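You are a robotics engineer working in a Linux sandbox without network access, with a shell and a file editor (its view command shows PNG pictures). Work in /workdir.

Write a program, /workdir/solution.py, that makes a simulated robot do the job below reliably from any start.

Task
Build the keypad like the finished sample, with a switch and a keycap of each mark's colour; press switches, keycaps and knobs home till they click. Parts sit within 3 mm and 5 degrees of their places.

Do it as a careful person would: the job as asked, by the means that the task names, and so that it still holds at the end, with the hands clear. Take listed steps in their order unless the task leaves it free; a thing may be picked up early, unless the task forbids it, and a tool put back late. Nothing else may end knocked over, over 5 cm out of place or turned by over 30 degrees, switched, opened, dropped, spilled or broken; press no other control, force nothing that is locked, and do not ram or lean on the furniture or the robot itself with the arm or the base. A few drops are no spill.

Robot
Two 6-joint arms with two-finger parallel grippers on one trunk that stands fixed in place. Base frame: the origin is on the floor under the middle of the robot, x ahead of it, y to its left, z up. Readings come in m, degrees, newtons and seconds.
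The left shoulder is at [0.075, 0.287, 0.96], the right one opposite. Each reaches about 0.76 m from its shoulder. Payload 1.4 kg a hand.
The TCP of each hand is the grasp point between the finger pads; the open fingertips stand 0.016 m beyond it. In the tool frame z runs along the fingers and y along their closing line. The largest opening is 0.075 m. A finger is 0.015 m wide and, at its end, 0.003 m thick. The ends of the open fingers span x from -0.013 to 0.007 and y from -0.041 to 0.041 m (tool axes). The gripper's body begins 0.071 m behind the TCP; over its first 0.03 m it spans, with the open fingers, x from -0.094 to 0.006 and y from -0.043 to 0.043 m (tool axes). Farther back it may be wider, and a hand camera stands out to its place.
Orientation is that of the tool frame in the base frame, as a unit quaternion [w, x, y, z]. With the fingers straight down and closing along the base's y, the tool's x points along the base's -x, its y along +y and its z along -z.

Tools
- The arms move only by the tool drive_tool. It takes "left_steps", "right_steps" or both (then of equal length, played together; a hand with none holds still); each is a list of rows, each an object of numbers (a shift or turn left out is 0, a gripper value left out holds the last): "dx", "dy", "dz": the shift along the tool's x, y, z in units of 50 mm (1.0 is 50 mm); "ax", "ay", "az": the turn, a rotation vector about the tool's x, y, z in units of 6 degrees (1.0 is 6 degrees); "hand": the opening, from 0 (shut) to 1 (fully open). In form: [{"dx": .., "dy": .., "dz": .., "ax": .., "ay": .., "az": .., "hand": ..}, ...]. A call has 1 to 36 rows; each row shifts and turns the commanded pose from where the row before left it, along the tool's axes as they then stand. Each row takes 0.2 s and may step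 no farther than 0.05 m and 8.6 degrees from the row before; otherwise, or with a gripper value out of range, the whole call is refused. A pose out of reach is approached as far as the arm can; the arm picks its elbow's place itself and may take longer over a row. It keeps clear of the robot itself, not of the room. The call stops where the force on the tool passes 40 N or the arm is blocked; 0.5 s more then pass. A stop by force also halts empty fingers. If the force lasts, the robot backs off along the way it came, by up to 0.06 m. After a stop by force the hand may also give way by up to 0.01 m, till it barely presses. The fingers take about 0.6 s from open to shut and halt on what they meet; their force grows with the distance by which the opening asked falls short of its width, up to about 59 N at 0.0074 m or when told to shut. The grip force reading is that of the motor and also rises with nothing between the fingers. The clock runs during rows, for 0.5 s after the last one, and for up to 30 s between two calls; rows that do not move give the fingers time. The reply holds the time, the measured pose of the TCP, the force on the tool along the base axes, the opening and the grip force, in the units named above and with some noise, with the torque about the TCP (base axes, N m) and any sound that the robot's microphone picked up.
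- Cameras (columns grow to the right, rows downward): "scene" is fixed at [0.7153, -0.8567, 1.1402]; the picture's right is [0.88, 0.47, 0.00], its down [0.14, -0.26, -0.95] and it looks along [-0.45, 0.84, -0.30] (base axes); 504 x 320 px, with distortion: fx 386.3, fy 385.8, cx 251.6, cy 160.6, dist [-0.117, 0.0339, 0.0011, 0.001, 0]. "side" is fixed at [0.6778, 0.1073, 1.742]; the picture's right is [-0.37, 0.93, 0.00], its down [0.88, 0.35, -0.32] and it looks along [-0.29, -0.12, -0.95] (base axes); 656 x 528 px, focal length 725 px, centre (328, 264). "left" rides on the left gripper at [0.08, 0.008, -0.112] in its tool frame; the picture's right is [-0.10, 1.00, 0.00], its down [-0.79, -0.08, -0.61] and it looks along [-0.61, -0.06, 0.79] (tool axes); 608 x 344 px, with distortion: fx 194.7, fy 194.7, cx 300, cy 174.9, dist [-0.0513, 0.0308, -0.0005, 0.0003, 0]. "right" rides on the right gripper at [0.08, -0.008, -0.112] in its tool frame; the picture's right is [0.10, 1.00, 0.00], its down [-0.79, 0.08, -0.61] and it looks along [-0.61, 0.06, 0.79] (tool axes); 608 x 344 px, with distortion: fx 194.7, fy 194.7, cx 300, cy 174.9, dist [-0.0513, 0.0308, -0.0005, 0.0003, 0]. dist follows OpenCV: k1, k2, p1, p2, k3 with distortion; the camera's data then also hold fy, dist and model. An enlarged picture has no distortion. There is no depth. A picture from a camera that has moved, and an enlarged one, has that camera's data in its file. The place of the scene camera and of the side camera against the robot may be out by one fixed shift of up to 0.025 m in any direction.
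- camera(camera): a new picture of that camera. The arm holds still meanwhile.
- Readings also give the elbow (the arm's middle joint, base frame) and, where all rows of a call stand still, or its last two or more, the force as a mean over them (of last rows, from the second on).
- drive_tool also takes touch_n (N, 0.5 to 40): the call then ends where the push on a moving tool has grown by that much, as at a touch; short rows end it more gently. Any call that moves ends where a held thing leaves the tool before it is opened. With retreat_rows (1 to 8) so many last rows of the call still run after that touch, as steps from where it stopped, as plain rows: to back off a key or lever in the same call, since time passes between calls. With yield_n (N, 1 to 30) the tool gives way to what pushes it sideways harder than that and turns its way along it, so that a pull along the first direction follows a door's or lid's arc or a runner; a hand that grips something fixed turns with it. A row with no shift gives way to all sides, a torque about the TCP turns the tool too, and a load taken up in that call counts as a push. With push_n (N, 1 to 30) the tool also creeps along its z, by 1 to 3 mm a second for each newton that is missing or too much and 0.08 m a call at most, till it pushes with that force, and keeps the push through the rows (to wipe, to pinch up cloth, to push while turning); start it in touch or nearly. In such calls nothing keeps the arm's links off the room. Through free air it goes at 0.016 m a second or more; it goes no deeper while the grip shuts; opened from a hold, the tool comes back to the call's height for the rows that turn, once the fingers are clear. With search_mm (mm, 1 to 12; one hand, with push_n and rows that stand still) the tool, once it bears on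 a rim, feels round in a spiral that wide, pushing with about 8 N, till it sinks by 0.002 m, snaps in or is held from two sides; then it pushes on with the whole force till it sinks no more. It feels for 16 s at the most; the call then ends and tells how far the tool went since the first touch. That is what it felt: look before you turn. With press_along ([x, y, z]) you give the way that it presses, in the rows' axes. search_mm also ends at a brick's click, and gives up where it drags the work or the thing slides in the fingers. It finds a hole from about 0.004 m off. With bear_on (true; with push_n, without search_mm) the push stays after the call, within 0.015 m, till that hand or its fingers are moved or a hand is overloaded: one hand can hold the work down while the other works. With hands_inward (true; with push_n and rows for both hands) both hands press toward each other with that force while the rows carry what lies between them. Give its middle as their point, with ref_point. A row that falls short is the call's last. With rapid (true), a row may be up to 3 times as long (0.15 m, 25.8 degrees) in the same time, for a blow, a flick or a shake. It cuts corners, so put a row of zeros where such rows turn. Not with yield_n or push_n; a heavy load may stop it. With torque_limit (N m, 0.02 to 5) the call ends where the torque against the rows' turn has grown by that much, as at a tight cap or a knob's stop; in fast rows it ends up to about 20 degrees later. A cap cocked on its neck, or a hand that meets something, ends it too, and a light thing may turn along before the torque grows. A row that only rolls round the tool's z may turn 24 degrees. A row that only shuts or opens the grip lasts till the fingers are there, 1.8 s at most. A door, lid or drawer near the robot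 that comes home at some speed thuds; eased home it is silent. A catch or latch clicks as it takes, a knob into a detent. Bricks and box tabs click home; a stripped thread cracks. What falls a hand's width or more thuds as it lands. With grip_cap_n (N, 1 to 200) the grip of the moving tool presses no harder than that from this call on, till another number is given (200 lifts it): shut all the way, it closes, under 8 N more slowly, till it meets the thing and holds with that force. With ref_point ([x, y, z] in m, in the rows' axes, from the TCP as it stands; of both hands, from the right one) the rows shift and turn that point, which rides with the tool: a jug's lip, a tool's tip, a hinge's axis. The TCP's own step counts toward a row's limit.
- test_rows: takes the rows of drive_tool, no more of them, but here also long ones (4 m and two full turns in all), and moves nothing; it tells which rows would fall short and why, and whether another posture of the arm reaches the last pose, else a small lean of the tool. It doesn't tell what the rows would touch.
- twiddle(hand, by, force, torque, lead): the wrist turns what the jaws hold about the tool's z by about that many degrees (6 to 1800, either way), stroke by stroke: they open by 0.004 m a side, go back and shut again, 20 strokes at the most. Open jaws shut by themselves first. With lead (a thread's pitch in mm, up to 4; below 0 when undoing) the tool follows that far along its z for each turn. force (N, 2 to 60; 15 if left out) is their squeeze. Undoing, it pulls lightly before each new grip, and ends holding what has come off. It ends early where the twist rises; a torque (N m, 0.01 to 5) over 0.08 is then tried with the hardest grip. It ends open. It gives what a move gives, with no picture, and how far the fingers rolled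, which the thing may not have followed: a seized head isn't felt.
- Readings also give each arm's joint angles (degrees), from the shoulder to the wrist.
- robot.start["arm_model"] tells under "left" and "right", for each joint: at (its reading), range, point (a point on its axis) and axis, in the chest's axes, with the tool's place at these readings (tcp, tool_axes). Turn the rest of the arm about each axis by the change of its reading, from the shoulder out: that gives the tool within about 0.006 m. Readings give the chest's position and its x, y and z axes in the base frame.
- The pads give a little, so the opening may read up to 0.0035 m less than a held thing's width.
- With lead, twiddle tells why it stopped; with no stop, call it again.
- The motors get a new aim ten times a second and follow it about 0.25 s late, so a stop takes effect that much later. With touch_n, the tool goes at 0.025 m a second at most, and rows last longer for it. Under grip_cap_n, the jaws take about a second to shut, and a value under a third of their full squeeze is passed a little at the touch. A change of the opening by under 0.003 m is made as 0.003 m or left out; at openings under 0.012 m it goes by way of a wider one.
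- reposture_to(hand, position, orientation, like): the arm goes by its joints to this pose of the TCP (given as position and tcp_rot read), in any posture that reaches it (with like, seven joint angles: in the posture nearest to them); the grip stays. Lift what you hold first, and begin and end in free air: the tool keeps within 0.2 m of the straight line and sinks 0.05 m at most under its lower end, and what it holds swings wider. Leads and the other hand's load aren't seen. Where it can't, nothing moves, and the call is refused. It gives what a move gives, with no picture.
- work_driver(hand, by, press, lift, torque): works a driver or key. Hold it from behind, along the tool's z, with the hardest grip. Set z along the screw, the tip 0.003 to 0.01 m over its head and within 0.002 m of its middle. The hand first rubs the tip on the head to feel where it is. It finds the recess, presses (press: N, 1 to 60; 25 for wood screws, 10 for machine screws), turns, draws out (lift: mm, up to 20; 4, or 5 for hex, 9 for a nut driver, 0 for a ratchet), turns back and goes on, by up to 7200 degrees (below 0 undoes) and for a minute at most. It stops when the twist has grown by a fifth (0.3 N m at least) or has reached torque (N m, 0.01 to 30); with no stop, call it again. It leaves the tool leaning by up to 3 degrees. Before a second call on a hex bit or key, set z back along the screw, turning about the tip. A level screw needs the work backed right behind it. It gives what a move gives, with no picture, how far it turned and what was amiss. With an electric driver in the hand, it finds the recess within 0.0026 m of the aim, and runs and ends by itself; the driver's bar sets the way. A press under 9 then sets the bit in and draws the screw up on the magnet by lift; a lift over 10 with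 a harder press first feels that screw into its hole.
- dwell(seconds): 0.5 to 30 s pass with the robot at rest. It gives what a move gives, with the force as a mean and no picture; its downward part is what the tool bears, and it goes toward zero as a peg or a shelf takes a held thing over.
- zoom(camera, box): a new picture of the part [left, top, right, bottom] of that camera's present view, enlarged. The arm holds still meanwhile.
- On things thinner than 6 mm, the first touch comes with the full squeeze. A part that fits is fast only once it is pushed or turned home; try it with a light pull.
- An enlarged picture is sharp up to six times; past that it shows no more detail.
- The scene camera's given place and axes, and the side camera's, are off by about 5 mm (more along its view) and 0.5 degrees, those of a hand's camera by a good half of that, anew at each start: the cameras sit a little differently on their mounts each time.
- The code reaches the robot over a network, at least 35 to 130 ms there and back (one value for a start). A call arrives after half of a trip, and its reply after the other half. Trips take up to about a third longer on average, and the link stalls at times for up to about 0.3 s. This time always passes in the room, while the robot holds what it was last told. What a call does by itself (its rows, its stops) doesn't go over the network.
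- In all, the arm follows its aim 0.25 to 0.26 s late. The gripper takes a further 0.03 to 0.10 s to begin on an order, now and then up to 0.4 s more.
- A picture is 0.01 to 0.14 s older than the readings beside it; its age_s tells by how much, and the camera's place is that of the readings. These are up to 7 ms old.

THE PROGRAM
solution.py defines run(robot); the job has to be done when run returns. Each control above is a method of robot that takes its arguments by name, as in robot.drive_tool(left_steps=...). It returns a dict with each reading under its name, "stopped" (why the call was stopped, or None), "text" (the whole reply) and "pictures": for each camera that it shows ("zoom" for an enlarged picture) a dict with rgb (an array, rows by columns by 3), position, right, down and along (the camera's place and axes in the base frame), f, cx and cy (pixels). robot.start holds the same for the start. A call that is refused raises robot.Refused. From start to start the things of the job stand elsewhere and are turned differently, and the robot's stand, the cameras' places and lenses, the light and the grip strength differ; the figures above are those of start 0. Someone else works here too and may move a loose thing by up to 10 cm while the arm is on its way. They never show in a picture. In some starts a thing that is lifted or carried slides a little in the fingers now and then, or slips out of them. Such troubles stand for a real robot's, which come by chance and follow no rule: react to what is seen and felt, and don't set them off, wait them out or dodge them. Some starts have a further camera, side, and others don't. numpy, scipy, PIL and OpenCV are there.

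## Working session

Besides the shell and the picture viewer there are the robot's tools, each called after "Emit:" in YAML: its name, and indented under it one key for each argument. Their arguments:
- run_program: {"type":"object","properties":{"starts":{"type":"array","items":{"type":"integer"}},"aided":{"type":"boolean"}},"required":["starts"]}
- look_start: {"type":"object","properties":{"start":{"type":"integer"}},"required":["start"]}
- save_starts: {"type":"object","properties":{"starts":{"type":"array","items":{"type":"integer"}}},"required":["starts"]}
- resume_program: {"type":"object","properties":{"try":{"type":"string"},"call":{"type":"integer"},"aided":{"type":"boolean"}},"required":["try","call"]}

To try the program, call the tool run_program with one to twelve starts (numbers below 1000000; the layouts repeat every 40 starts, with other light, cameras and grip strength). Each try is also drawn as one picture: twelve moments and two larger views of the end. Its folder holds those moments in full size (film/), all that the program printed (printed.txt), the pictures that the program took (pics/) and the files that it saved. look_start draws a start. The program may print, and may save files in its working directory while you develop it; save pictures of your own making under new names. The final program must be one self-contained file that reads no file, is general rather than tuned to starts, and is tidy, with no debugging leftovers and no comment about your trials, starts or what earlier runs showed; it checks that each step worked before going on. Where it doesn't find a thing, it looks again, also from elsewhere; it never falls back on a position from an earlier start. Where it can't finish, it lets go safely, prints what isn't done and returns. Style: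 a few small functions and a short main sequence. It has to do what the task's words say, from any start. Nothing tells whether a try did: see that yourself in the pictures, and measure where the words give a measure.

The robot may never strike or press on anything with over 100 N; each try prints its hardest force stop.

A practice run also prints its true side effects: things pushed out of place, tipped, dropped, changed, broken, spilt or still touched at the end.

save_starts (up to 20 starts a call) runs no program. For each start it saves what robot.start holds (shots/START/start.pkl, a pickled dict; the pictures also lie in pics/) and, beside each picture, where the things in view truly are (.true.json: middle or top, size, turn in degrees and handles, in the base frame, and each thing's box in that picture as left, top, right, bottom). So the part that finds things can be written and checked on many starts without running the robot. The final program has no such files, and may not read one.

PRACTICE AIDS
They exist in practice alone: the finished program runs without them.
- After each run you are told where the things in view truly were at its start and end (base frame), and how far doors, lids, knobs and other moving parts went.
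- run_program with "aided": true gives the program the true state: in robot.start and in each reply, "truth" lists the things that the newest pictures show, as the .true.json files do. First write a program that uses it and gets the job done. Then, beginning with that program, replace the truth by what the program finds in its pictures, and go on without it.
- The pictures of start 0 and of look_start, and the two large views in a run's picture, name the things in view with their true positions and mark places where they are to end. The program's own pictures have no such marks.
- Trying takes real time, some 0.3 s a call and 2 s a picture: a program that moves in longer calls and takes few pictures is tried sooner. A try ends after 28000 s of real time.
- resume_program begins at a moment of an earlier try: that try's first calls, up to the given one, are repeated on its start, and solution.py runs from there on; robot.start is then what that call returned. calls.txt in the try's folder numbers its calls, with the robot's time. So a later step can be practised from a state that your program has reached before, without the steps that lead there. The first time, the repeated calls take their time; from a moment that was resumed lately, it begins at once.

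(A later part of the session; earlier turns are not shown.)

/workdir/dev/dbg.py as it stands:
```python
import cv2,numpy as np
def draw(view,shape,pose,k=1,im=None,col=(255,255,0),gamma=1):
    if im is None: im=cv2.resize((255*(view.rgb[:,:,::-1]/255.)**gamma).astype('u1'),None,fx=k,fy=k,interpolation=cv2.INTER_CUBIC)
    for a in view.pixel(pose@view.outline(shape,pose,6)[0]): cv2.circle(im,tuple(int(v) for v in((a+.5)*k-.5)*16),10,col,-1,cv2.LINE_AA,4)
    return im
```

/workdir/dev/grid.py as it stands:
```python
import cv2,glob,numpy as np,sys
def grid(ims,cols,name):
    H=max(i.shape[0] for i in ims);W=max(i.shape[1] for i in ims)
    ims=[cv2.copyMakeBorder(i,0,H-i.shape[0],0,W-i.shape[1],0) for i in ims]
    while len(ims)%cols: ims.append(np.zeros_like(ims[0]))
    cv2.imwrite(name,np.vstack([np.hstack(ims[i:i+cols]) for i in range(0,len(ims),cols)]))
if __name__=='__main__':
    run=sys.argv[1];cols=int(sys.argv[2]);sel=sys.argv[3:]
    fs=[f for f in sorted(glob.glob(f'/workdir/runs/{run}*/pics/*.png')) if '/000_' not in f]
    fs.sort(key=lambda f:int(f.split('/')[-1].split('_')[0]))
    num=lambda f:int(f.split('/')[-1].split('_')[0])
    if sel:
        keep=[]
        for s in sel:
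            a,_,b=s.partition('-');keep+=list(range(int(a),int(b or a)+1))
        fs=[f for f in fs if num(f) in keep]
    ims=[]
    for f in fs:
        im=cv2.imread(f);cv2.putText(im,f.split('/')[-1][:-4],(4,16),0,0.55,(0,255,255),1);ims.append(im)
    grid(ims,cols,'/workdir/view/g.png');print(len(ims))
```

```bash
cd /workdir; cat dev/src/e_bench.py dev/src/f_plan.py
```

```text
# ---------------------------------------------------------------- what is where

STATIONS = [("left", 0.45, 0.11, 16), ("left", 0.48, 0.36, 14), ("left", 0.30, 0.36, 0), ("left", 0.30, 0.10, 0),
            ("right", 0.46, -0.16, 16), ("right", 0.30, -0.17, 0),
            ("right", 0.38, -0.03, 6), ("right", 0.48, -0.04, 26), ("right", 0.52, -0.29, 22), ("right", 0.38, -0.31, 4),
            ("left", 0.38, 0.02, 6), ("left", 0.38, 0.24, 4), ("left", 0.52, 0.21, 24), ("left", 0.39, 0.48, 4)]
FIRST_ROUND = 6


def track(view, shape, pose, reach, turn=0):
    """Finds a thing again that is expected within some metres and degrees of a pose."""
    guesses = [pose.turned(k * DEG) for k in range(-turn, turn + 1, 2)]
    return view.refine(shape, view.align(shape, guesses, int(reach * view.scale(pose.p)) + 4), 0.01, 3 * DEG)


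def box(kind):
    return prism(93 if kind is BEZEL else kind.width / MM / 2, kind.width / MM / 2, -2, kind.height / MM)


class Bench:
    """The arms, and what is known about the things on the table."""

    def __init__(self, robot):
        self.arms = {side: Arm(robot, side) for side in BASES}
        self.loose, self.fitted = [], []
        self.case = self.sample = None
        self.sureness = {"case": 0.0, "sample": 0.0}
        self.mark_hues = [[] for _ in MARKS]
        self.colours = self.extent = None
        self.lost_at = np.array([0.45, 0.0])

    @property
    def keypad(self):
        return CASE + [solid for kind, pose in self.fitted for solid in placed(kind.shape, pose)]

    def use(self, side):
        for arm in self.arms.values():
            if arm.side != side:
                self.park(arm)
        return self.arms[side]

    def park(self, arm):
        if not arm.parked:
            arm.travel(Pose((0.27, 1.55 * BASES[arm.side][1], 0.95), tool(0, 0)))
            arm.parked = True

    def slabs(self):
        return [(name, shape, pose) for name, shape, pose in
                (("case", self.keypad, self.case), ("sample", SAMPLE, self.sample)) if pose]

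    def obstacles(self, but=None, case=True):
        solids = [box(part.kind).at(part.pose) for part in self.loose if part is not but]
        solids += [prism(96, 27, -2, 42).at(self.sample)] if self.sample else []
        solids += [prism(3, 3, 0, 33.4, x=x).at(self.case) for x in POSTS]
        if case:
            solids += placed([prism(93, 24, -2, 14)] + [box(kind).at(pose) for kind, pose in self.fitted], self.case)
        return solids

    def known(self, kind, colour):
        return [part for part in self.loose if (part.kind, part.colour) == (kind, colour)]

    def note(self, part):
        """Enters a sighting, unless a better one of the same part is there."""
        twins = [other for other in self.loose if (other.kind is BEZEL) == (part.kind is BEZEL) and (
            apart(other.pose, part.pose) < (0.03 if (other.kind, other.colour) == (part.kind, part.colour) else 0.012))]
        if all(other.quality < part.quality for other in twins):
            self.loose = [other for other in self.loose if other not in twins] + [part]

    def scan_slabs(self, arm, view):
        shapes = {"case": self.keypad, "sample": SAMPLE, "bezel": BEZEL.shape}
        found = find_slabs(view, shapes)
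        if not found:
            return
        pose, quality = max(found.values(), key=lambda fit: fit[1])
        fix = arm.level(pose) if quality > 0.65 else Pose()
        view.pose, view.screens = fix @ view.pose, placed(view.screens, fix)
        for name, (pose, quality) in found.items():
            pose = fix @ pose
            if any(other != name and apart(pose, at) < 0.045 and self.sureness[other] > quality
                   for other, _, at in self.slabs()):
                continue
            if name == "bezel":
                self.note(Part(BEZEL, "white", pose, 0.7 * quality))
            elif quality > self.sureness[name]:
                self.sureness[name] = quality
                setattr(self, name, pose)
            if name == "case" and quality > 0.6:
                for hues, hue in zip(self.mark_hues, mark_hues(view, pose)):
                    hues += [hue] if np.isfinite(hue) else []

    def scan_parts(self, view, afresh=False):
        """Enters the small parts in a picture; afresh, it first forgets those that it should show."""
        covered = np.zeros(view.rgb.shape[:2], bool)
        for _, shape, pose in self.slabs():
            fit, quality = track(view, shape, pose, 0.025, 4)
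            covered |= view.mask(shape, fit if quality > 0.5 else pose)
        if afresh:
            self.loose = [part for part in self.loose if part.kind is BEZEL
                          or not view.shows(part.pose.p[None], 0.015 * view.scale(part.pose.p))[0]]
        for part in find_parts(view, covered):
            self.note(part)
        for _, _, pose in self.slabs():
            self.loose = [part for part in self.loose if part.quality > 0.6
                          or np.any(np.abs(pose.inv @ part.pose.p)[:2] > (0.098, 0.030))]

    def visit(self, station):
        side, x, y, tilt = station
        arm = self.use(side)
        arm.travel(Pose((x, y, 0.92), tool(0, tilt * DEG)), None if arm.holding else 0.05)
        view = arm.look(arm.hand @ [0.08, 0, 0.2], 1.7)
        self.scan_slabs(arm, view)
        self.scan_parts(view)
        return arm

    def search(self, found, near):
        """Looks from station after station, the nearest first, until something is found."""
        for station in sorted(STATIONS, key=lambda s: norm(np.array([s[1] + 0.002 * s[3], s[2]]) - near[:2])):
            if found():
                break
            self.visit(station)
        return found()

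    def locate(self, kind, colour):
        if not self.case and not self.search(lambda: self.case, self.lost_at):
            raise Setback("the case is not to be seen")
        if not self.search(lambda: self.known(kind, colour), self.lost_at):
            raise Setback("it is not to be seen")
        return max(self.known(kind, colour), key=lambda part: part.quality)


def mark_hues(view, case):
    seen = view.shows(case @ [mark.points.mean(0) for mark in MARKS], 8)
    return [view.hue([mark], case) if shown else np.nan for mark, shown in zip(MARKS, seen)]


def survey(bench):
    """Maps the table, finds each camera's place on its hand and reads the colours of the marks."""
    offsets = {side: [] for side in BASES}
    for k, station in enumerate(STATIONS):
        if k >= FIRST_ROUND and bench.case and bench.sample and all(bench.mark_hues):
            break
        arm = bench.visit(station)
        offsets[arm.side].append(arm.find_fingers())
    for side, fits in offsets.items():
        best = max(quality for _, quality in fits)
        offset = np.median([offset for offset, quality in fits if quality >= 0.75 * best], axis=0)
        bench.arms[side].mount = Pose(-offset) @ bench.arms[side].mount
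    if not bench.case or sum(not hues for hues in bench.mark_hues) > 1:
        raise Setback("the case and its marks are not to be seen")
    gaps = [[np.sum(hue_gap(np.array(hues), hue)) for hue in HUES.values()] for hues in bench.mark_hues]
    bench.colours = [list(HUES)[k] for k in linear_sum_assignment(gaps)[1]]
    corners = [pose @ (x, 0, 0) for _, _, pose in bench.slabs() for x in (-0.09, 0.09)]
    corners += [part.pose.p for part in bench.loose if part.quality > 0.4] + [bench.case @ (0, 0.02, 0)]
    bench.extent = ConvexHull(np.array(corners)[:, :2]).equations


# ---------------------------------------------------------------- choosing a grasp

HOVER = 0.058
BULK = np.array([(x, y, z) for x, z in ((103, -93), (119, -117), (63, -120)) for y in (-28, 0, 28)]
                + [(x, y, -66) for x in (-98, -45, 8) for y in (-46, 0, 46)]) * MM


@dataclass
class Grasp:
    cost: float
    arm: Arm
    hand: Pose      # in the part's frame
    turn: float     # of the part's frame, as it lies
    target: Pose    # of the turned part: in the case's frame, or in the base frame for a stop on the table
    stop: bool = False


def hand_on(kind, tilt, shift=0.0):
    """The hand's pose on a part, closing along the part's y."""
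    R, side = tool(0, tilt), 1 if tilt >= 0 else -1
    lowest = np.array([1 + 5.3 * side, 0, 15.7]) * MM
    return Pose([-shift - side * 5 * MM * np.cos(tilt) ** 6, 0, kind.grip] - R @ lowest, R)


def opening_for(kind):
    return kind.width + (0.014 if kind is BEZEL else 0.011)


def finger_points(opening):
    return np.array([(7 - u * (12 + 22.5 * v), side * (opening / MM / 2 + w * (2.8 + 3.7 * v)), 15.5 - 21.5 * v)
                     for u, v, w, side in product((0, 0.5, 1), np.linspace(0, 1, 5), (0, 1), (-1, 1))]) * MM


def effort(arm, hand, pads, obstacles):
    """A cost that grows as the joints near their limits and as the hand comes close to things."""
    q = np.array([joints_for(arm.side, hand.raised(h) @ arm.skew.inv) for h in (0, HOVER)]).T / DEG
    spare = np.array([(q[2] - 30) / 20, (88 - abs(q[3])) / 8, (118 - abs(q[5])) / 10, (116 - q[1]) / 8]).min(1)
    points = hand @ np.vstack([BULK, pads])
    room = np.array([solid.clearance(points) for solid in obstacles] + [np.ones(len(points))])
    room[-1, :len(BULK)] = points[:len(BULK), 2] - TABLE
    crowding = np.maximum(0, 5 * MM - room.min(1)) / (2.5 * MM)
    return 25 * np.sum(np.maximum(0, 1 - spare) ** 2) + np.sum(np.minimum(crowding, 6) ** 2)


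def grasps(bench, part, targets, stop):
    """The best way to take a part to one of the targets for each arm and tilt, with the cost of its second half."""
    kind, pads = part.kind, finger_points(opening_for(part.kind))
    around, at_target = bench.obstacles(part), bench.obstacles(part, case=stop)
    tilts = np.arange(-24 if kind is BEZEL else 0, 46, 4) * DEG
    for arm, tilt, shift in product(bench.arms.values(), tilts, (0.015, 0.035) if kind is BEZEL else (0,)):
        hand = hand_on(kind, tilt, shift)
        pick, turn = min((effort(arm, part.pose.turned(turn) @ hand, pads, around), turn) for turn in turns(kind))
        place, k = min((effort(arm, (target if stop else bench.case @ target) @ hand, pads, at_target) + extra, k)
                       for k, (target, extra) in enumerate(targets))
        place += (0.15 if stop else 0.5) * (tilt / (10 * DEG)) ** 2
        yield Grasp(pick + place + 0.3 * arm.parked, arm, hand, turn, targets[k][0], stop), place


def turns(kind):
    return np.arange(kind.turns) * 2 * np.pi / kind.turns


def free_spot(bench, kind, arms, but=None):
    """An empty place among the things on the table that is easy to reach for the arms."""
    xs, ys = np.meshgrid(np.arange(*AREA[:, 0], 0.01), np.arange(*AREA[:, 1], 0.01))
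    spots = np.c_[xs.ravel(), ys.ravel(), np.full(xs.size, TABLE)]
    size = 0.097 if kind is BEZEL else 0.014
    room = np.min([solid.clearance(spots + 0.004 * UP) for solid in bench.obstacles(but)], axis=0) - size
    outside = (spots[:, :2] @ bench.extent[:, :2].T + bench.extent[:, 2]).max(1)
    cost = 20 * np.maximum(0, 0.028 - room) + 60 * np.maximum(0, outside + 0.015) + 0.1 * norm(spots - bench.case.p)
    for arm in arms:
        cost += 2 * np.maximum(0, norm((spots - BASES[arm.side])[:, :2]) - 0.42)
    return spots[cost.argmin()]


def choose_grasp(bench, part, seat, may_stop):
    """A grasp for the way to the seat, or for a stop on the table if a new grip there is much better."""
    beside = any(kind is part.kind and apart(pose, seat) < 0.025 for kind, pose in bench.fitted)
    between = beside * (2.5 if part.kind is KEYCAP else 0.5)
    targets = [(seat.turned(turn), between * abs(np.sin(turn))) for turn in turns(part.kind)]
    ways = list(grasps(bench, part, targets, stop=False))
    direct = min((grasp for grasp, _ in ways), key=lambda grasp: grasp.cost)
    ideal, least = min(ways, key=lambda way: way[1])
    if not may_stop or direct.cost < least + 4:
        return direct
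    nearest = min(bench.arms.values(), key=lambda arm: norm(part.pose.p - BASES[arm.side]))
    spot = free_spot(bench, part.kind, [nearest, ideal.arm], part)
    targets = [(flat(*spot, yaw * DEG), 0) for yaw in range(-90, 91, 30)]
    detour = min((grasp for grasp, _ in grasps(bench, part, targets, stop=True)), key=lambda grasp: grasp.cost)
    return detour if detour.cost + least + 4 < direct.cost else direct
```

```bash
cd /workdir; cat dev/src/g_job.py dev/wrap.py; cat dev/mk.sh
```

```text
# ---------------------------------------------------------------- taking a part

def close_in(bench, kind, colour, seat, may_stop):
    """Goes over a part until a look from there bears out the part and the grasp planned for it."""
    arm = None
    for visit in range(7):
        part = bench.locate(kind, colour)
        grasp = choose_grasp(bench, part, seat, may_stop)
        hover = (part.pose.turned(grasp.turn) @ grasp.hand).raised(HOVER)
        in_sight = grasp.arm is arm and apart(hover, arm.hand) < 0.05 and part.quality > 0.45
        in_sight = in_sight and (visit > 2 or norm(rotvec(hover.R @ arm.hand.R.T)) < 35 * DEG)
        arm = bench.use(grasp.arm.side)
        arm.travel(hover, opening_for(kind))
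        if in_sight:
            return part, grasp
        bench.lost_at = part.pose.p
        view = arm.look(part.pose.p, 1.7 if kind is BEZEL else 2.2)
        bench.loose.remove(part)
        if kind is BEZEL:
            pose, quality = track(view, kind.shape, part.pose, 0.035, 8)
            if quality > 0.5:
                bench.note(Part(kind, colour, arm.level(pose) @ pose, quality))
        else:
            bench.scan_parts(view, afresh=True)
    raise Setback("it is not where it was seen")


def take(bench, part, grasp):
    arm, kind, pose = grasp.arm, part.kind, part.pose.turned(grasp.turn)
    bench.loose = [other for other in bench.loose if other is not part
                   and (kind is KNOB or other not in bench.known(kind, part.colour))]
    for step in range(7):
        arm.approach((pose @ grasp.hand).raised(0.016 if step == 0 else 0))
        arm.learn(0.8 if step == 0 else 0.5)
        view = arm.look(pose @ [0, 0, 0.008], 2 if kind is BEZEL else 6)
        guesses = [pose] if step or kind is KNOB else [pose.turned(k * DEG) for k in (-4, -2, 0, 2, 4)]
        guess = view.align(kind.shape, guesses, int((0.009 if step == 0 else 0.004) * view.scale(pose.p)))
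        pose, quality = view.refine(kind.shape, flat(*guess.p, guess.yaw), 0.01, doubt(kind), (12, 8, 6, 4, 3, 2))
        if quality < 0.35:
            raise Setback("it is not where it was seen")
        miss = np.abs((pose.inv @ arm.hand).p - grasp.hand.p)
        if step and np.all(miss < np.array([1.5, 2.5, 0.55 if kind.turns == 4 else 1.0]) * MM * (0.85 + 0.15 * step)):
            break
    else:
        raise Setback("the hand does not get round it")
    held = arm.hand.inv @ pose
    arm.grip(0)
    if not 0.8 * kind.width < arm.opening < 1.1 * kind.width:
        arm.grip(opening_for(kind))
        raise Setback("the fingers missed it")
    arm.holding = part
    arm.held = arm.gripped = Pose(held.p * [1, 0, 1], rot(np.cross(held.R[:, 1], [0, 1, 0])) @ held.R)


def let_go(arm, by):
    arm.holding = None
    arm.grip(arm.opening + by)
    arm.rise()


def put_down(bench, arm, pose):
    part = arm.holding
    arm.travel(pose.raised(HOVER) @ arm.held.inv)
    arm.lift(-HOVER - 0.014, pace=0.007)
    bench.note(Part(part.kind, part.colour, flat(*(arm.hand @ arm.held).p[:2], TABLE, pose.yaw), 1.0))
    let_go(arm, 0.012)


def fetch(bench, kind, colour, seat):
    """Gets a part into the hand that is to fit it. Returns that arm and the part's pose in the case."""
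    for stops in range(3):
        part, grasp = close_in(bench, kind, colour, seat, may_stop=stops < 2)
        take(bench, part, grasp)
        if not grasp.stop:
            return grasp.arm, grasp.target
        put_down(bench, grasp.arm, grasp.target)


# ---------------------------------------------------------------- fitting a part

def see_held(arm, view):
    """Measures how the part lies in the fingers, in which it may have slid."""
    kind, prior = arm.holding.kind, arm.hand @ arm.gripped
    pose, quality = view.refine(kind.shape, prior, 0.4 * MM, 0.5 * DEG, (4, 3, 2))
    if quality < 0.5:
        pivot = arm.hand @ Pose(TIP)
        guesses = [pivot @ Pose(R=rot([0, k * DEG, 0])) @ pivot.inv @ prior for k in range(-24, 25, 3)]
        guess = view.align(kind.shape, guesses, int(0.008 * view.scale(prior.p)))
        slid, better = view.refine(kind.shape, guess, 2 * MM, np.array([0.5, 2, 0.5]) * DEG)
        if better > quality + 0.1:
            pose, arm.gripped = slid, arm.hand.inv @ slid
    arm.held = arm.hand.inv @ pose
    view.screens += placed(FRAME if kind is BEZEL else kind.shape, pose)


def see_case(bench, arm, point, wide=False):
    """Measures the case's pose, and that of the part in the hand, in a picture around a point of the case."""
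    large = arm.holding and arm.holding.kind is BEZEL
    view = arm.look(bench.case @ point, 1.8 if wide or large else 4)
    if arm.holding:
        see_held(arm, view)
    pose, quality = track(view, bench.keypad, bench.case, *((0.032, 8) if wide else (0.005,)))
    wrong = [hue_gap(hue, HUES[colour]) > 25 for hue, colour in zip(mark_hues(view, pose), bench.colours)]
    if quality < 0.35 or wide and not bench.fitted and sum(wrong) > 1:
        if not wide:
            return see_case(bench, arm, point, wide=True)
        raise Setback("the case is not where it was seen")
    fix = arm.level(pose) if wide else Pose()
    view.pose, view.screens, bench.case = fix @ view.pose, placed(view.screens, fix), fix @ pose
    return view


def insert(bench, arm, target):
    """Lowers the part onto its seat, again and again around the measured place, until it goes in."""
    kind = arm.holding.kind

    def lower(height, ahead=0.0):
        arm.approach((bench.case @ target @ Pose((ahead, 0, height))) @ arm.held.inv)

    def offset():
        see_case(bench, arm, target.p + kind.rim * UP - ([0.02, 0, 0] if kind is BEZEL else 0 * UP) @ target.R.T)
        return ((bench.case @ target).inv @ arm.hand @ arm.held).p

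    arm.travel((bench.case @ target).raised(max(kind.rim + 0.024, 0.05 - kind.home)) @ arm.held.inv)
    see_case(bench, arm, target.p, wide=True)
    for height, gain in ((0.013, 0.8), (0.005, 0.5)):
        lower(kind.rim + height)
        arm.learn(gain)
        offset()
    inside = kind.rim - (3 * MM if kind.rim > 0.01 else 1.4 * MM)
    for ahead in (0, 0, -1, 1, 0, -1, 1, -2, 2, 0, -3, 3):
        lower(kind.rim - kind.plunge, ahead * MM)
        miss = offset()
        if miss[2] > inside:
            arm.learn(0.4, touching=True)
            if norm(miss[:2]) < 1.6 * MM or miss[2] < kind.rim - 0.3 * MM:
                arm.press(3.5, rub=0.003)
                miss = offset()
        if miss[2] < inside and norm(miss[:2]) < 3 * MM:
            return miss[2]
    raise Setback("it does not go in")


def press_until_click(arm, before):
    for newtons in (9, 16, 22, 28):
        if arm.clicks == before:
            arm.press(newtons)
    return arm.clicks > before


def inspect(bench, arm, kind, target):
    """The pose of a part against its seat, or None if it is not there."""
    view = see_case(bench, arm, target.p, wide=kind is BEZEL)
    view.screens += placed([solid for other, pose in bench.fitted if kind is not BEZEL and other is not SWITCH
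                            and other is not BEZEL for solid in placed(other.shape, pose)] + CASE[:1], bench.case)
    seat = bench.case @ target
    fits = [view.refine(kind.shape, seat.raised(height * MM), np.array([0.5, 0.5, 2]) * MM, doubt(kind), (6, 4, 3, 2))
            for height in (0, 1.5, 4, 8)]
    pose, quality = max(fits, key=lambda fit: fit[1])
    return seat.inv @ pose if quality > 0.4 else None


def poke(bench, kind, target):
    """Presses a part home with the closed fingertips. True if it clicked."""
    pads, obstacles = finger_points(0), bench.obstacles(case=False)
    top = Pose(target.p + kind.height * UP + (bench.case.R.T @ UP) * 0)
    ways = [(effort(arm, bench.case @ top @ hand, pads[:0], obstacles) + 0.3 * (tilt / 10) ** 2 + abs(swerve) / 15, arm, hand)
            for arm, swerve, tilt in product(bench.arms.values(), range(-45, 46, 15), range(8, 46, 4))
            for reach in [bench.case @ top.p - BASES[arm.side]]
            for R in [tool(np.arctan2(reach[1], reach[0]) + swerve * DEG - bench.case.yaw, tilt * DEG)]
            for hand in [Pose(-R @ (TIP - [1.5 * MM, 0, 0]), R)]]
    _, arm, hand = min(ways, key=lambda way: way[0])
    bench.use(arm.side).travel((bench.case @ top @ hand).raised(0.04), 0)
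    see_case(bench, arm, top.p, wide=True)
    for height in (0.014, 0.007):
        arm.approach((bench.case @ top @ hand).raised(height))
        arm.learn(0.7)
        see_case(bench, arm, top.p)
    before = arm.clicks
    arm.approach((bench.case @ top @ hand).raised(-0.003))
    clicked = press_until_click(arm, before)
    arm.rise()
    arm.grip(0.04)
    return arm, clicked


def fit_part(bench, kind, colour, seat):
    arm, target = fetch(bench, kind, colour, seat)
    before = arm.clicks
    proud = insert(bench, arm, target)
    arm.lift(-max(0.0, proud) - 2 * MM, pace=0.004)
    if kind.clicks:
        clicked = press_until_click(arm, before)
    else:
        arm.press(4)
    let_go(arm, 0.004 if kind.turns == 4 else 0.01)
    arm.grip(FULL_OPENING if kind is BEZEL else 0.04)
    pose = inspect(bench, arm, kind, target)
    for _ in range(2):
        if pose and kind.clicks and not clicked:
            arm, clicked = poke(bench, kind, target)
            pose = inspect(bench, arm, kind, target)
    if not pose:
        raise Setback("it is not in its seat")
    bench.fitted.append((kind, target))
    return (clicked or not kind.clicks) and norm(pose.p) < 2.5 * MM


def build(bench, kind, colour, seat):
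    """Fits one part, beginning anew after a setback. True once it is home."""
    for _ in range(5):
        try:
            return fit_part(bench, kind, colour, seat)
        except Setback as setback:
            print(f"{colour} {kind.name}: {setback}")
            free_hands(bench)
    return False


def free_hands(bench):
    for arm in bench.arms.values():
        if not arm.parked:
            bench.lost_at = arm.hand.p
            arm.rise()
        if arm.holding:
            spot = free_spot(bench, arm.holding.kind, [arm])
            reach = spot - BASES[arm.side]
            put_down(bench, arm, flat(*spot, np.arctan2(reach[1], reach[0])))


def run(robot):
    bench = Bench(robot)
    survey(bench)
    colours = bench.colours * 2 + ["white", "brass", "brass"]
    for (kind, seat), colour in zip(SEATS, colours):
        if not build(bench, kind, colour, seat):
            print(f"Not done: {colour} {kind.name}")
    for arm in bench.arms.values():
        bench.park(arm)
"""Debug wrapper: logs and overlays around prog.py."""
import sys,time,pickle,os,traceback; sys.path.insert(0,'/workdir/dev')
import numpy as np,cv2,prog as P
from dbg import draw
np.set_printoptions(precision=1,suppress=True,linewidth=170)
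P.Pose.__repr__=lambda s:f'<{(s.p*1000).round(1)} {np.degrees(P.rotvec(s.R)).round(1)}>'
LOG=[None];N=[0];T0=time.time();STAT={}
def log(*a): print(*a,file=LOG[0],flush=True)
def hook(obj,name,after=None,before=None):
    f=getattr(obj,name)
    def g(*a,**k):
        if before: before(*a,**k)
        r=f(*a,**k)
        if after: after(r,*a,**k)
        return r
    setattr(obj,name,g)
def save(view,tag,*pairs):
    im=None
    for (sh,p),c in zip(pairs,((255,255,0),(255,0,255),(0,255,0))*9): im=draw(view,sh,p,im=im,col=c,gamma=.75)
    if im is None: im=view.rgb[:,:,::-1]
    N[0]+=1;cv2.imwrite(f'v{N[0]:03d}_{tag}.jpg',im);return f'v{N[0]:03d}'
last={}
def a_refine(r,view,shape,*a,**k):
    if not hasattr(view,'fits'): view.fits=[]
    view.fits.append((shape,r[0],r[1]));last['view']=view
hook(P.View,'refine',a_refine)
def a_look(v,arm,*a):
    u=last.get('look')
    if u is not None and last.get('taking') and hasattr(u,'fits'): tk(u,last['hand'])
    last['look']=v;last['hand']=arm.hand
def tk(u,hand):
    sh,p,q=u.fits[-1];log('   take',save(u,'take',(sh,p)),f'q{q:.2f} tip',(p.inv@hand@P.TIP)*1000,f'lean {p.lean/P.DEG:.1f}')
hook(P.Arm,'look',a_look)
def b_take(bench,part,g): last['taking']=True;last['look']=None
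def a_take(r,bench,part,g):
    last['taking']=False;tk(last['look'],last['hand']);log(f'  gripped {g.arm.opening*1000:.1f} lag',g.arm.lag[:3]*1000)
hook(P,'take',a_take,b_take)
def a_send(ok,arm,rows):
    STAT['calls']=STAT.get('calls',0)+1
hook(P.Arm,'send',a_send)
def a_read(r,arm,reply):
    if reply.get('stopped'): log('  STOP',reply['stopped']);STAT['stops']=STAT.get('stops',0)+1
    if reply.get('heard'): log('  heard',reply['heard'])
    last['t']=reply.get('time_s',last.get('t'))
hook(P.Arm,'read',a_read)
def a_scan(r,bench,view,afresh=False):
    log('  scan',save(view,'scan',*[(p.kind.shape,p.pose) for p in bench.loose][:27]),len(bench.loose))
hook(P.Bench,'scan_parts',a_scan)
def a_survey(r,bench):
    log('case',bench.case,bench.sureness,'sample',bench.sample,bench.colours)
    for p in bench.loose: log('  ',p.colour,p.kind.name,p.pose,f'{p.quality:.2f}')
    for a in bench.arms.values(): log(a.side,'skew',a.skew,'mount',a.mount)
hook(P,'survey',a_survey)
def a_choose(g,bench,part,*a,**k):
    R=g.hand.R;log(f'  plan {g.arm.side} cost {g.cost:.1f} tilt {np.degrees(np.arctan2(R[0,2],-R[2,2])):.0f} pickhead {(np.degrees(part.pose.yaw+g.turn)+180)%360-180:.0f} target {g.target}',"STOP-OVER" if g.stop else '','part',part.pose.p*1000,f'{part.quality:.2f}')
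    if g.stop: STAT['relay']=STAT.get('relay',0)+.5
hook(P,'choose_grasp',a_choose)
def b_insert(bench,arm,target): last['target']=target;last['pecks']=0
hook(P,'insert',None,b_insert)
def a_see(view,bench,arm,point,wide=False):
    pairs=[(bench.keypad,bench.case)];o=f'case q{view.fits[-1][2]:.2f}'
    if arm.holding:
        pairs.append((arm.holding.kind.shape,arm.hand@arm.held));e=(bench.case@last['target']).inv@arm.hand@arm.held
        o+=f" held q{'/'.join(f'{f[2]:.2f}' for f in view.fits[:-1])} d{(arm.gripped.inv@arm.held).p*1000} rel {e} rim {arm.holding.kind.rim*1000:.1f}"
    sc=view.screens;view.screens=sc[:2];log('   see',save(view,'see',*pairs),'W' if wide else '',o);view.screens=sc
hook(P,'see_case',a_see)
hook(P.Arm,'press',lambda r,arm,n,rub=0:log(f'   press {n}'))
def a_insp(r,bench,arm,kind,target):
    v=last['view'];b=max(v.fits[-4:],key=lambda f:f[2]);log('  inspect',save(v,'insp',b[:2]),r,f'q{b[2]:.2f}')
hook(P,'inspect',a_insp)
def b_poke(*a): log('  POKE');STAT['poke']=STAT.get('poke',0)+1
hook(P,'poke',None,b_poke)
def b_fit(bench,kind,colour,seat): last['taking']=False;log(f"== {colour} {kind.name} t={last.get('t')} real {time.time()-T0:.0f}")
hook(P,'fit_part',None,b_fit)
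def run(robot):
    LOG[0]=open('log.txt','w');P.print=lambda *a:(log('!!',*a),print(*a))
    try: P.run(robot)
    except Exception: log(traceback.format_exc());raise
    print(STAT,f'real {time.time()-T0:.0f}')
cd /workdir/dev; cat src/*.py > prog.py
```

```bash
cd /workdir; tail -n +151 runs/023_start12/log.txt | cut -c1-150
```

```text
   see v075  case q0.86
  inspect v076 <[-0.3 -0.1  0.2] [-0.4  0.2 -0.2]> q0.79
== orange switch t=382.0 real 254
  plan left cost 2.5 tilt 20 pickhead 43 target <[47.6  0.   9.4] [ 0.  0. 90.]>  part [396.5 205.  753. ] 0.68
  scan v077 12
  plan left cost 2.5 tilt 20 pickhead 43 target <[47.6  0.   9.4] [ 0.  0. 90.]>  part [396.4 202.1 751.3] 0.74
   take v078 q0.87 tip [-4.4 -0.  20.9] lean 1.1
   take v079 q0.81 tip [-3.9  0.   4.3] lean 1.0
  gripped 14.3 lag [-1.5  2.4 -3.6]
   see v080 W case q0.82 held q0.70 d[0.3 0.3 0.5] rel <[ 2.1 -0.6 44.2] [ 0.2 -0.3  0.6]> rim 5.0
   see v081  case q0.87 held q0.86 d[0.2 0.3 0.5] rel <[-0.1  0.1 19.8] [ 0.3 -0.4  0.1]> rim 5.0
   see v082  case q0.85 held q0.80 d[-0.   0.3  0.6] rel <[-0.   0.5 10.6] [-0.2  0.2  0.1]> rim 5.0
   see v083  case q0.86 held q0.89 d[0.  0.4 0.4] rel <[ 0.5 -1.   4.4] [ 0.   0.6 -0.3]> rim 5.0
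   press 3.5
   see v084  case q0.87 held q0.76 d[0.2 0.3 0.3] rel <[ 0.  -0.3  1.7] [ 0.2  0.2 -0.1]> rim 5.0
   press 9
   press 16
   press 22
   press 28
   see v085  case q0.84
  inspect v086 <[-0.2 -0.3  1.5] [0.  0.1 0.1]> q0.80
  POKE
   see v087 W case q0.82
   see v088  case q0.82
   see v089  case q0.81
   press 9
  heard snap
   press 16
   see v090  case q0.80
  inspect v091 <[-0.2  0.1  0.2] [ 0.  -0.2 -0.2]> q0.77
== green keycap t=457.8 real 304
  plan right cost 1.1 tilt 20 pickhead 11 target <[ 460. -130.  750.] [  0.   0. -60.]> STOP-OVER part [593.  -95.9 753.8] 0.74
  scan v092 10
  plan right cost 0.9 tilt 24 pickhead 9 target <[ 460. -130.  750.] [  0.   0. -60.]> STOP-OVER part [595.8 -83.2 760.4] 0.80
   take v093 q0.88 tip [-0.5  1.5 21.5] lean 1.8
   take v094 q0.81 tip [-1.8 -0.2  4.1] lean 0.5
  gripped 16.4 lag [-0.8 -1.4 -5.1]
  plan left cost 4.5 tilt 28 pickhead -60 target <[-47.6   0.   20.4] [0. 0. 0.]>  part [ 461.4 -128.5  750. ] 1.00
  scan v095 10
  plan right cost 0.3 tilt 0 pickhead 31 target <[ 430. -150.  750.] [  0.   0. -60.]> STOP-OVER part [ 460.4 -147.6  758.1] 0.85
  scan v096 10
  plan right cost 0.0 tilt 0 pickhead 32 target <[ 430. -140.  750.] [  0.   0. -60.]> STOP-OVER part [ 461.1 -140.4  753.3] 0.69
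   take v097 q0.79 tip [-6.1 -2.2 20.4] lean 2.5
   take v098 q0.68 tip [-5.1 -1.3  3.9] lean 2.3
   take v099 q0.69 tip [-5.  -1.2  4.3] lean 2.2
  gripped 16.4 lag [-1.2 -2.  -3.4]
  plan left cost 4.2 tilt 28 pickhead -60 target <[-47.6   0.   20.4] [0. 0. 0.]>  part [ 431.4 -136.8  750. ] 1.00
  scan v100 10
  plan left cost 3.9 tilt 28 pickhead -58 target <[-47.6   0.   20.4] [0. 0. 0.]>  part [ 427.5 -153.1  757.9] 0.86
   take v101 q0.86 tip [-2.1  2.7 21.6] lean 0.9
   take v102 q0.86 tip [-2.4  0.9  3.9] lean 0.5
   take v103 q0.89 tip [-1.9 -0.6  5.1] lean 0.7
  gripped 15.3 lag [-2.4  4.  -4.9]
   see v104 W case q0.79 held q0.79 d[0.4 0.3 0.5] rel <[ 6.3 -4.  29.7] [-1.9  0.2 -0.2]> rim 4.2
   see v105  case q0.81 held q0.94 d[0.1 0.3 0.7] rel <[-2.4 -0.9 18.5] [0.5 0.2 0.4]> rim 4.2
   see v106  case q0.80 held q0.82 d[-0.1  0.2  0.8] rel <[-1.   0.3  9.2] [0.4 0.  0.1]> rim 4.2
   see v107  case q0.77 held q0.86 d[0.2 0.3 0.7] rel <[-0.1 -0.1  1.5] [-0.5  0.1  0. ]> rim 4.2
  heard snap
   press 9
   see v108  case q0.67
  inspect v109 <[-0.2  0.   0.5] [0.4 0.3 0.7]> q0.89
== red keycap t=586.8 real 370
  plan right cost 0.5 tilt 12 pickhead 16 target <[ 430. -140.  750.] [  0.   0. -60.]> STOP-OVER part [ 565.4 -163.2  758. ] 0.78
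  scan v110 9
  plan right cost 0.2 tilt 12 pickhead 15 target <[ 430. -140.  750.] [  0.   0. -60.]> STOP-OVER part [ 569.6 -157.6  757.4] 0.75
   take v111 q0.86 tip [-6.4  0.2 23.1] lean 2.2
   take v112 q0.84 tip [-3.1 -0.4  4.5] lean 1.8
  gripped 15.6 lag [-0.7 -2.5 -4.2]
  plan left cost 4.2 tilt 28 pickhead -60 target <[-28.6   0.   20.4] [0. 0. 0.]>  part [ 432.1 -137.9  750. ] 1.00
  scan v113 9
  plan left cost 4.4 tilt 28 pickhead -56 target <[-28.6   0.   20.4] [0. 0. 0.]>  part [ 429.6 -158.   757.8] 0.85
   take v114 q0.88 tip [-2.2  0.9 20. ] lean 2.0
   take v115 q0.90 tip [-2.9 -0.3  4.8] lean 1.7
  gripped 15.3 lag [-1.5  3.5 -4.1]
   see v116 W case q0.81 held q0.94 d[0.4 0.3 0.6] rel <[ 4.   0.  26.7] [-0.5  0.9 -0.2]> rim 4.2
   see v117  case q0.77 held q0.91 d[0.2 0.3 0.6] rel <[-2.7  1.  17.7] [0.6 0.3 0.5]> rim 4.2
   see v118  case q0.76 held q0.88 d[0.2 0.3 0.5] rel <[-0.7  0.2  9.8] [ 0.2  0.4 -0. ]> rim 4.2
   see v119  case q0.75 held q0.62 d[0.3 0.3 0.4] rel <[-0.7 -0.1  1.8] [ 0.2  0.1 -0.1]> rim 4.2
  heard snap
   press 9
   see v120  case q0.69
  inspect v121 <[0.2 0.  0.2] [0.6 0.  0.7]> q0.89
== blue keycap t=664.0 real 412
  plan left cost 5.1 tilt 28 pickhead -71 target <[-9.5  0.  20.4] [0. 0. 0.]>  part [493.  -80.8 754.6] 0.97
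  scan v122 8
  plan left cost 5.1 tilt 32 pickhead -71 target <[-9.5  0.  20.4] [0. 0. 0.]>  part [496.7 -80.2 757. ] 0.83
   take v123 q0.83 tip [-2.5  0.8 23.3] lean 1.3
   take v124 q0.82 tip [-1.5 -0.3  4.3] lean 1.1
  gripped 15.3 lag [-2.6  2.8 -5.2]
   see v125 W case q0.83 held q0.92 d[0.2 0.3 0.3] rel <[ 3.4 -0.9 25.7] [-0.3  0.9 -0. ]> rim 4.2
   see v126  case q0.81 held q0.95 d[0.2 0.4 0.2] rel <[-2.6  0.5 17.5] [0.2 0.3 0.1]> rim 4.2
   see v127  case q0.87 held q0.94 d[0.3 0.4 0.1] rel <[-0.2 -0.2  9.1] [0.2 0.2 0.1]> rim 4.2
   see v128  case q0.84 held q0.51 d[ 0.  -0.1  0.2] rel <[-0.9 -0.6  1.9] [ 0.1  0.1 -0. ]> rim 4.2
  heard snap
   press 9
   see v129  case q0.76
  inspect v130 <[ 0.1 -0.   0.2] [ 0.3 -0.2  0.7]> q0.82
== yellow keycap t=702.0 real 437
  plan left cost 2.9 tilt 24 pickhead -25 target <[ 9.5  0.  20.4] [0. 0. 0.]>  part [415.5 -84.8 757.8] 0.73
  scan v131 7
  plan left cost 2.9 tilt 24 pickhead -114 target <[ 9.5  0.  20.4] [0. 0. 0.]>  part [412.8 -87.  756. ] 0.85
  scan v132 7
  plan left cost 2.9 tilt 24 pickhead -25 target <[ 9.5  0.  20.4] [0. 0. 0.]>  part [416.5 -82.  756.1] 0.82
  scan v133 7
  plan left cost 2.9 tilt 24 pickhead -114 target <[ 9.5  0.  20.4] [0. 0. 0.]>  part [412.8 -86.8 755.9] 0.85
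   take v134 q0.83 tip [ 2.7 -0.9 20.4] lean 0.3
   take v135 q0.89 tip [-2.8 -0.3  4.8] lean 0.2
  gripped 15.3 lag [-1.5  3.1 -4.3]
   see v136 W case q0.81 held q0.97 d[0.5 0.3 0.7] rel <[ 3.9 -1.5 26.8] [-0.7  0.8 -0.5]> rim 4.2
   see v137  case q0.87 held q0.42/0.98 d[0. 0. 0.] rel <[-2.2  1.5 19.1] [0.3 0.3 0.6]> rim 4.2
   see v138  case q0.89 held q0.97 d[ 0.1 -0.  -0.1] rel <[-0.2 -0.4  9.3] [-0.1  0.1  0.1]> rim 4.2
   see v139  case q0.85 held q0.68 d[ 0.1 -0.  -0.1] rel <[-0.8 -0.   2. ] [-0.1 -0.   0.1]> rim 4.2
  heard snap
   press 9
   see v140  case q0.74
  inspect v141 <[-0.1  0.   0.4] [ 0.5 -0.1  0.1]> q0.88
== purple keycap t=755.0 real 466
  plan left cost 7.8 tilt 36 pickhead -30 target <[28.6  0.  20.4] [0. 0. 0.]>  part [630.3  46.4 756. ] 0.78
  scan v142 6
  plan left cost 7.6 tilt 36 pickhead -29 target <[28.6  0.  20.4] [0. 0. 0.]>  part [625.5  29.5 755.6] 0.82
   take v143 q0.88 tip [-1.4  1.2 21.8] lean 2.0
   take v144 q0.84 tip [-2.4  0.3  2.5] lean 1.9
   take v145 q0.82 tip [-0.2 -0.6  5.5] lean 1.8
   take v146 q0.81 tip [-0.8  0.1  3.8] lean 1.8
   take v147 q0.83 tip [-1.8 -0.3  4. ] lean 1.5
  gripped 15.9 lag [-2.   2.  -4.4]
   see v148 W case q0.86 held q0.82 d[0.1 0.5 0.3] rel <[ 5.2  1.4 25.1] [-0.1  0.7  0.5]> rim 4.2
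   see v149  case q0.84 held q0.88 d[0.1 0.5 0.1] rel <[-1.6  1.9 17.6] [0.1 0.2 0.6]> rim 4.2
   see v150  case q0.89 held q0.69 d[0.2 0.4 0.1] rel <[-0.5 -0.5  7.8] [-0.2 -0.1 -0.3]> rim 4.2
   see v151  case q0.87 held q0.81 d[0.  0.2 0.1] rel <[-0.7  0.   1.7] [ 0.  -0.1  0.1]> rim 4.2
  heard snap
   press 9
   see v152  case q0.78
  inspect v153 <[-0.1  0.   0.3] [ 0.1 -0.1  0.6]> q0.78
== orange keycap t=803.5 real 497
  plan left cost 4.5 tilt 28 pickhead 1 target <[47.6  0.  20.4] [0. 0. 0.]>  part [448.5 -34.1 752.5] 0.86
  scan v154 5
  plan left cost 4.5 tilt 28 pickhead 1 target <[47.6  0.  20.4] [0. 0. 0.]>  part [450.7 -34.9 754.2] 0.77
   take v155 q0.88 tip [-3.  -2.8 21.9] lean 2.3
   take v156 q0.83 tip [-2.2 -1.4  3.7] lean 2.5
   take v157 q0.80 tip [-2.2 -0.4  4.9] lean 2.7
  gripped 15.3 lag [-2.1  4.  -3.8]
   see v158 W case q0.87 held q0.93 d[0.4 0.4 0.7] rel <[ 4.7  1.4 32.6] [ 0.1  0.7 -0. ]> rim 4.2
   see v159  case q0.89 held q0.92 d[0.5 0.4 0.7] rel <[-2.5  1.8 20. ] [ 0.7 -0.3 -0.2]> rim 4.2
   see v160  case q0.92 held q0.45/0.87 d[0. 0. 0.] rel <[ 0.2 -0.1  8.4] [0.1 0.2 0.1]> rim 4.2
   see v161  case q0.92 held q0.69 d[ 0.  0. -0.] rel <[-0.9 -0.   1.9] [ 0.3  0.4 -0.1]> rim 4.2
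  heard snap
   press 9
   see v162  case q0.83
  inspect v163 <[-0.2  0.   0.3] [0.3 0.1 0.3]> q0.85
== white bezel t=846.5 real 522
  plan left cost 0.7 tilt 12 pickhead -89 target <[ 0.  0. 14.] [0. 0. 0.]>  part [406.5  71.  753.1] 0.64
  plan left cost 0.7 tilt 12 pickhead -88 target <[ 0.  0. 14.] [0. 0. 0.]>  part [405.6  69.8 752.3] 0.72
   take v164 q0.91 tip [-42.1  -0.5  17. ] lean 0.6
   take v165 q0.94 tip [-39.7  -0.1   1.8] lean 0.5
  gripped 46.8 lag [-1.7  4.3 -3.2]
   see v166 W case q0.75 held q0.87 d[0.3 0.5 1. ] rel <[ 5.8 -2.8 46.4] [-0.5  0.   0.2]> rim 19.4
   see v167  case q0.83 held q0.82 d[0.3 0.5 0.9] rel <[-3.  -0.1 32.4] [-0.6  0.2  0.1]> rim 19.4
   see v168  case q0.74 held q0.83 d[0.3 0.5 0.9] rel <[-0.7  0.1 23.9] [-0.5  0.1 -0.1]> rim 19.4
   see v169  case q0.60 held q0.93 d[0.3 0.6 0.8] rel <[ 3.5 -1.3  7.4] [-6.7 -1.1  0.4]> rim 19.4
   see v170  case q0.66 held q0.82 d[0.3 0.5 1. ] rel <[ 2.5  2.1 16.3] [ 6.5 -0.7 -1. ]> rim 19.4
   see v171  case q0.76 held q0.83 d[0.3 0.6 1.1] rel <[-4.7  2.9 20.1] [1.3 0.4 0.5]> rim 19.4
   see v172  case q0.62 held q0.92 d[0.4 0.5 1. ] rel <[ 1.7 -0.6  5.6] [-1.1 -0.3  0.3]> rim 19.4
   press 4
   see v173 W case q0.47
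  inspect v174 <[ 1.2 -0.9 -0.5] [-2.  -0.4 -0.1]> q0.93
Traceback (most recent call last):
  File "/workdir/dev/wrap.py", line 77, in run
    try: P.run(robot)
         ~~~~~^^^^^^^
  File "/workdir/dev/prog.py", line 1103, in run
    if not build(bench, kind, colour, seat):
           ~~~~~^^^^^^^^^^^^^^^^^^^^^^^^^^^
  File "/workdir/dev/prog.py", line 1080, in build
    return fit_part(bench, kind, colour, seat)
  File "/workdir/dev/wrap.py", line 13, in g
    r=f(*a,**k)
  File "/workdir/dev/prog.py", line 1073, in fit_part
    return (clicked or not kind.clicks) and norm(pose.p) < 2.5 * MM
            ^^^^^^^
UnboundLocalError: cannot access local variable 'clicked' where it is not associated with a value
```

```bash
cd /workdir/dev; cat show.py; python3 show.py - 3 '../runs/023_start12/v16[6-9]*' '../runs/023_start12/v17[0-4]*'; ls ../view
```

```text
import cv2,glob,sys,os
from grid import grid
d=sorted(glob.glob('/workdir/runs/*'))[-1] if sys.argv[1]=='-' else glob.glob(f'/workdir/runs/{sys.argv[1]}*')[0]
cols=int(sys.argv[2]);fs=[]
for p in sys.argv[3:]: fs+=[f for f in sorted(glob.glob(d+'/'+p)) if '/000_' not in f or '000' in p]
ims=[]
for f in fs:
    im=cv2.imread(f);k=min(1,608/im.shape[1],346/im.shape[0])*float(os.environ.get('K',1));im=cv2.resize(im,None,fx=k,fy=k,interpolation=cv2.INTER_AREA)
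    cv2.putText(im,f.split('/')[-1][:-4],(4,16),0,0.55,(0,255,255),1);ims.append(im)
grid(ims,cols,'/workdir/view/g.png');print(d,len(ims))
a.png
b.png
g.png
scene_a.png
side_a.png
side_b.png
side_c.pngTraceback (most recent call last):
  File "/workdir/dev/show.py", line 10, in <module>
    grid(ims,cols,'/workdir/view/g.png');print(d,len(ims))
    ~~~~^^^^^^^^^^^^^^^^^^^^^^^^^^^^^^^^
  File "/workdir/dev/grid.py", line 3, in grid
    H=max(i.shape[0] for i in ims);W=max(i.shape[1] for i in ims)
ValueError: max() iterable argument is empty
```

View /workdir/view/g.png

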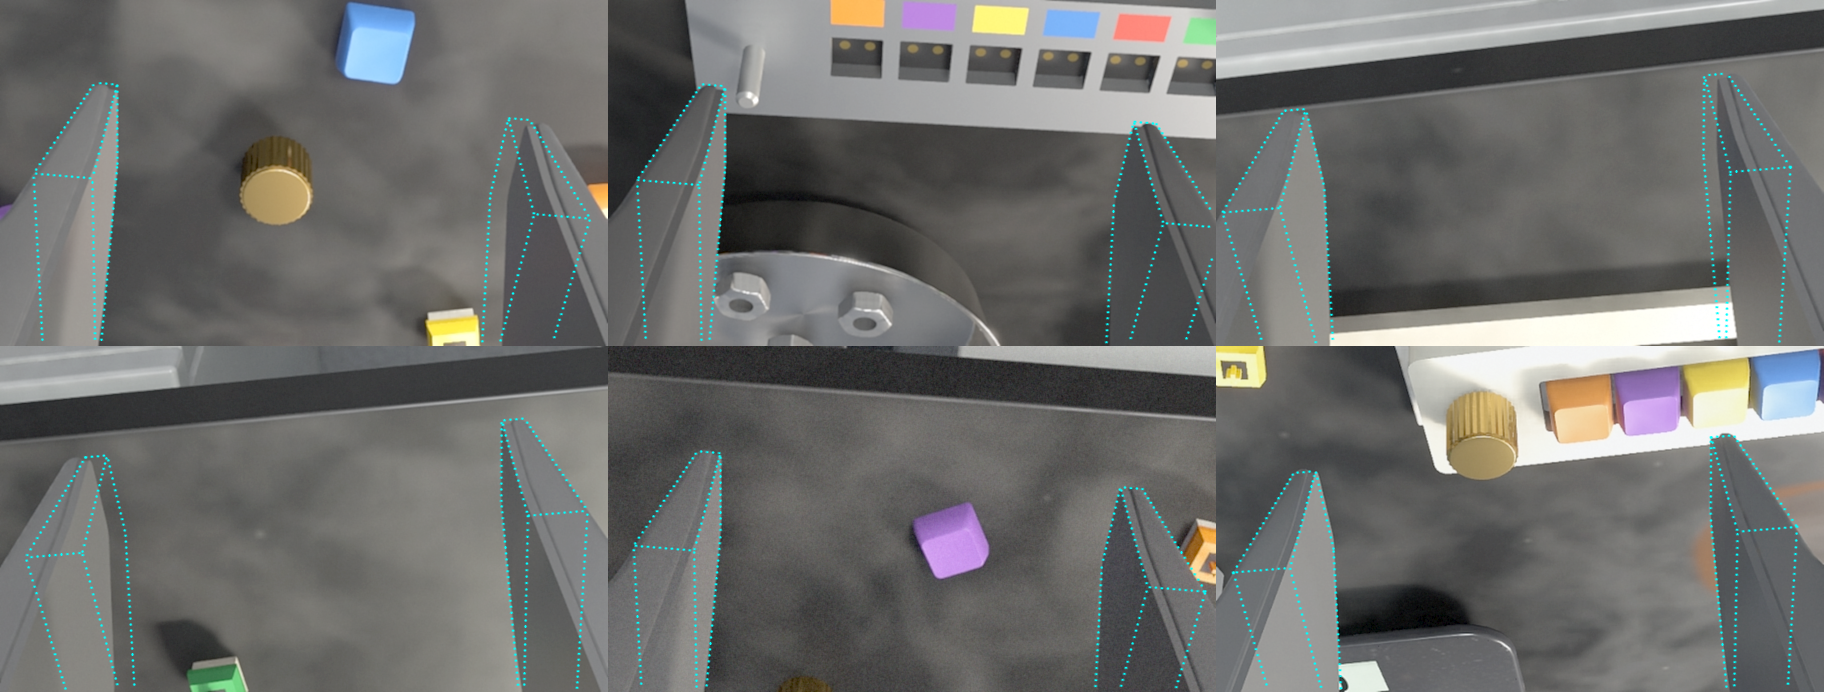

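```bash
cd /workdir/dev; python3 show.py - 3 'v16[6-9]*' 'v17[0-4]*'
```

```text
/workdir/runs/023_start12 9
```

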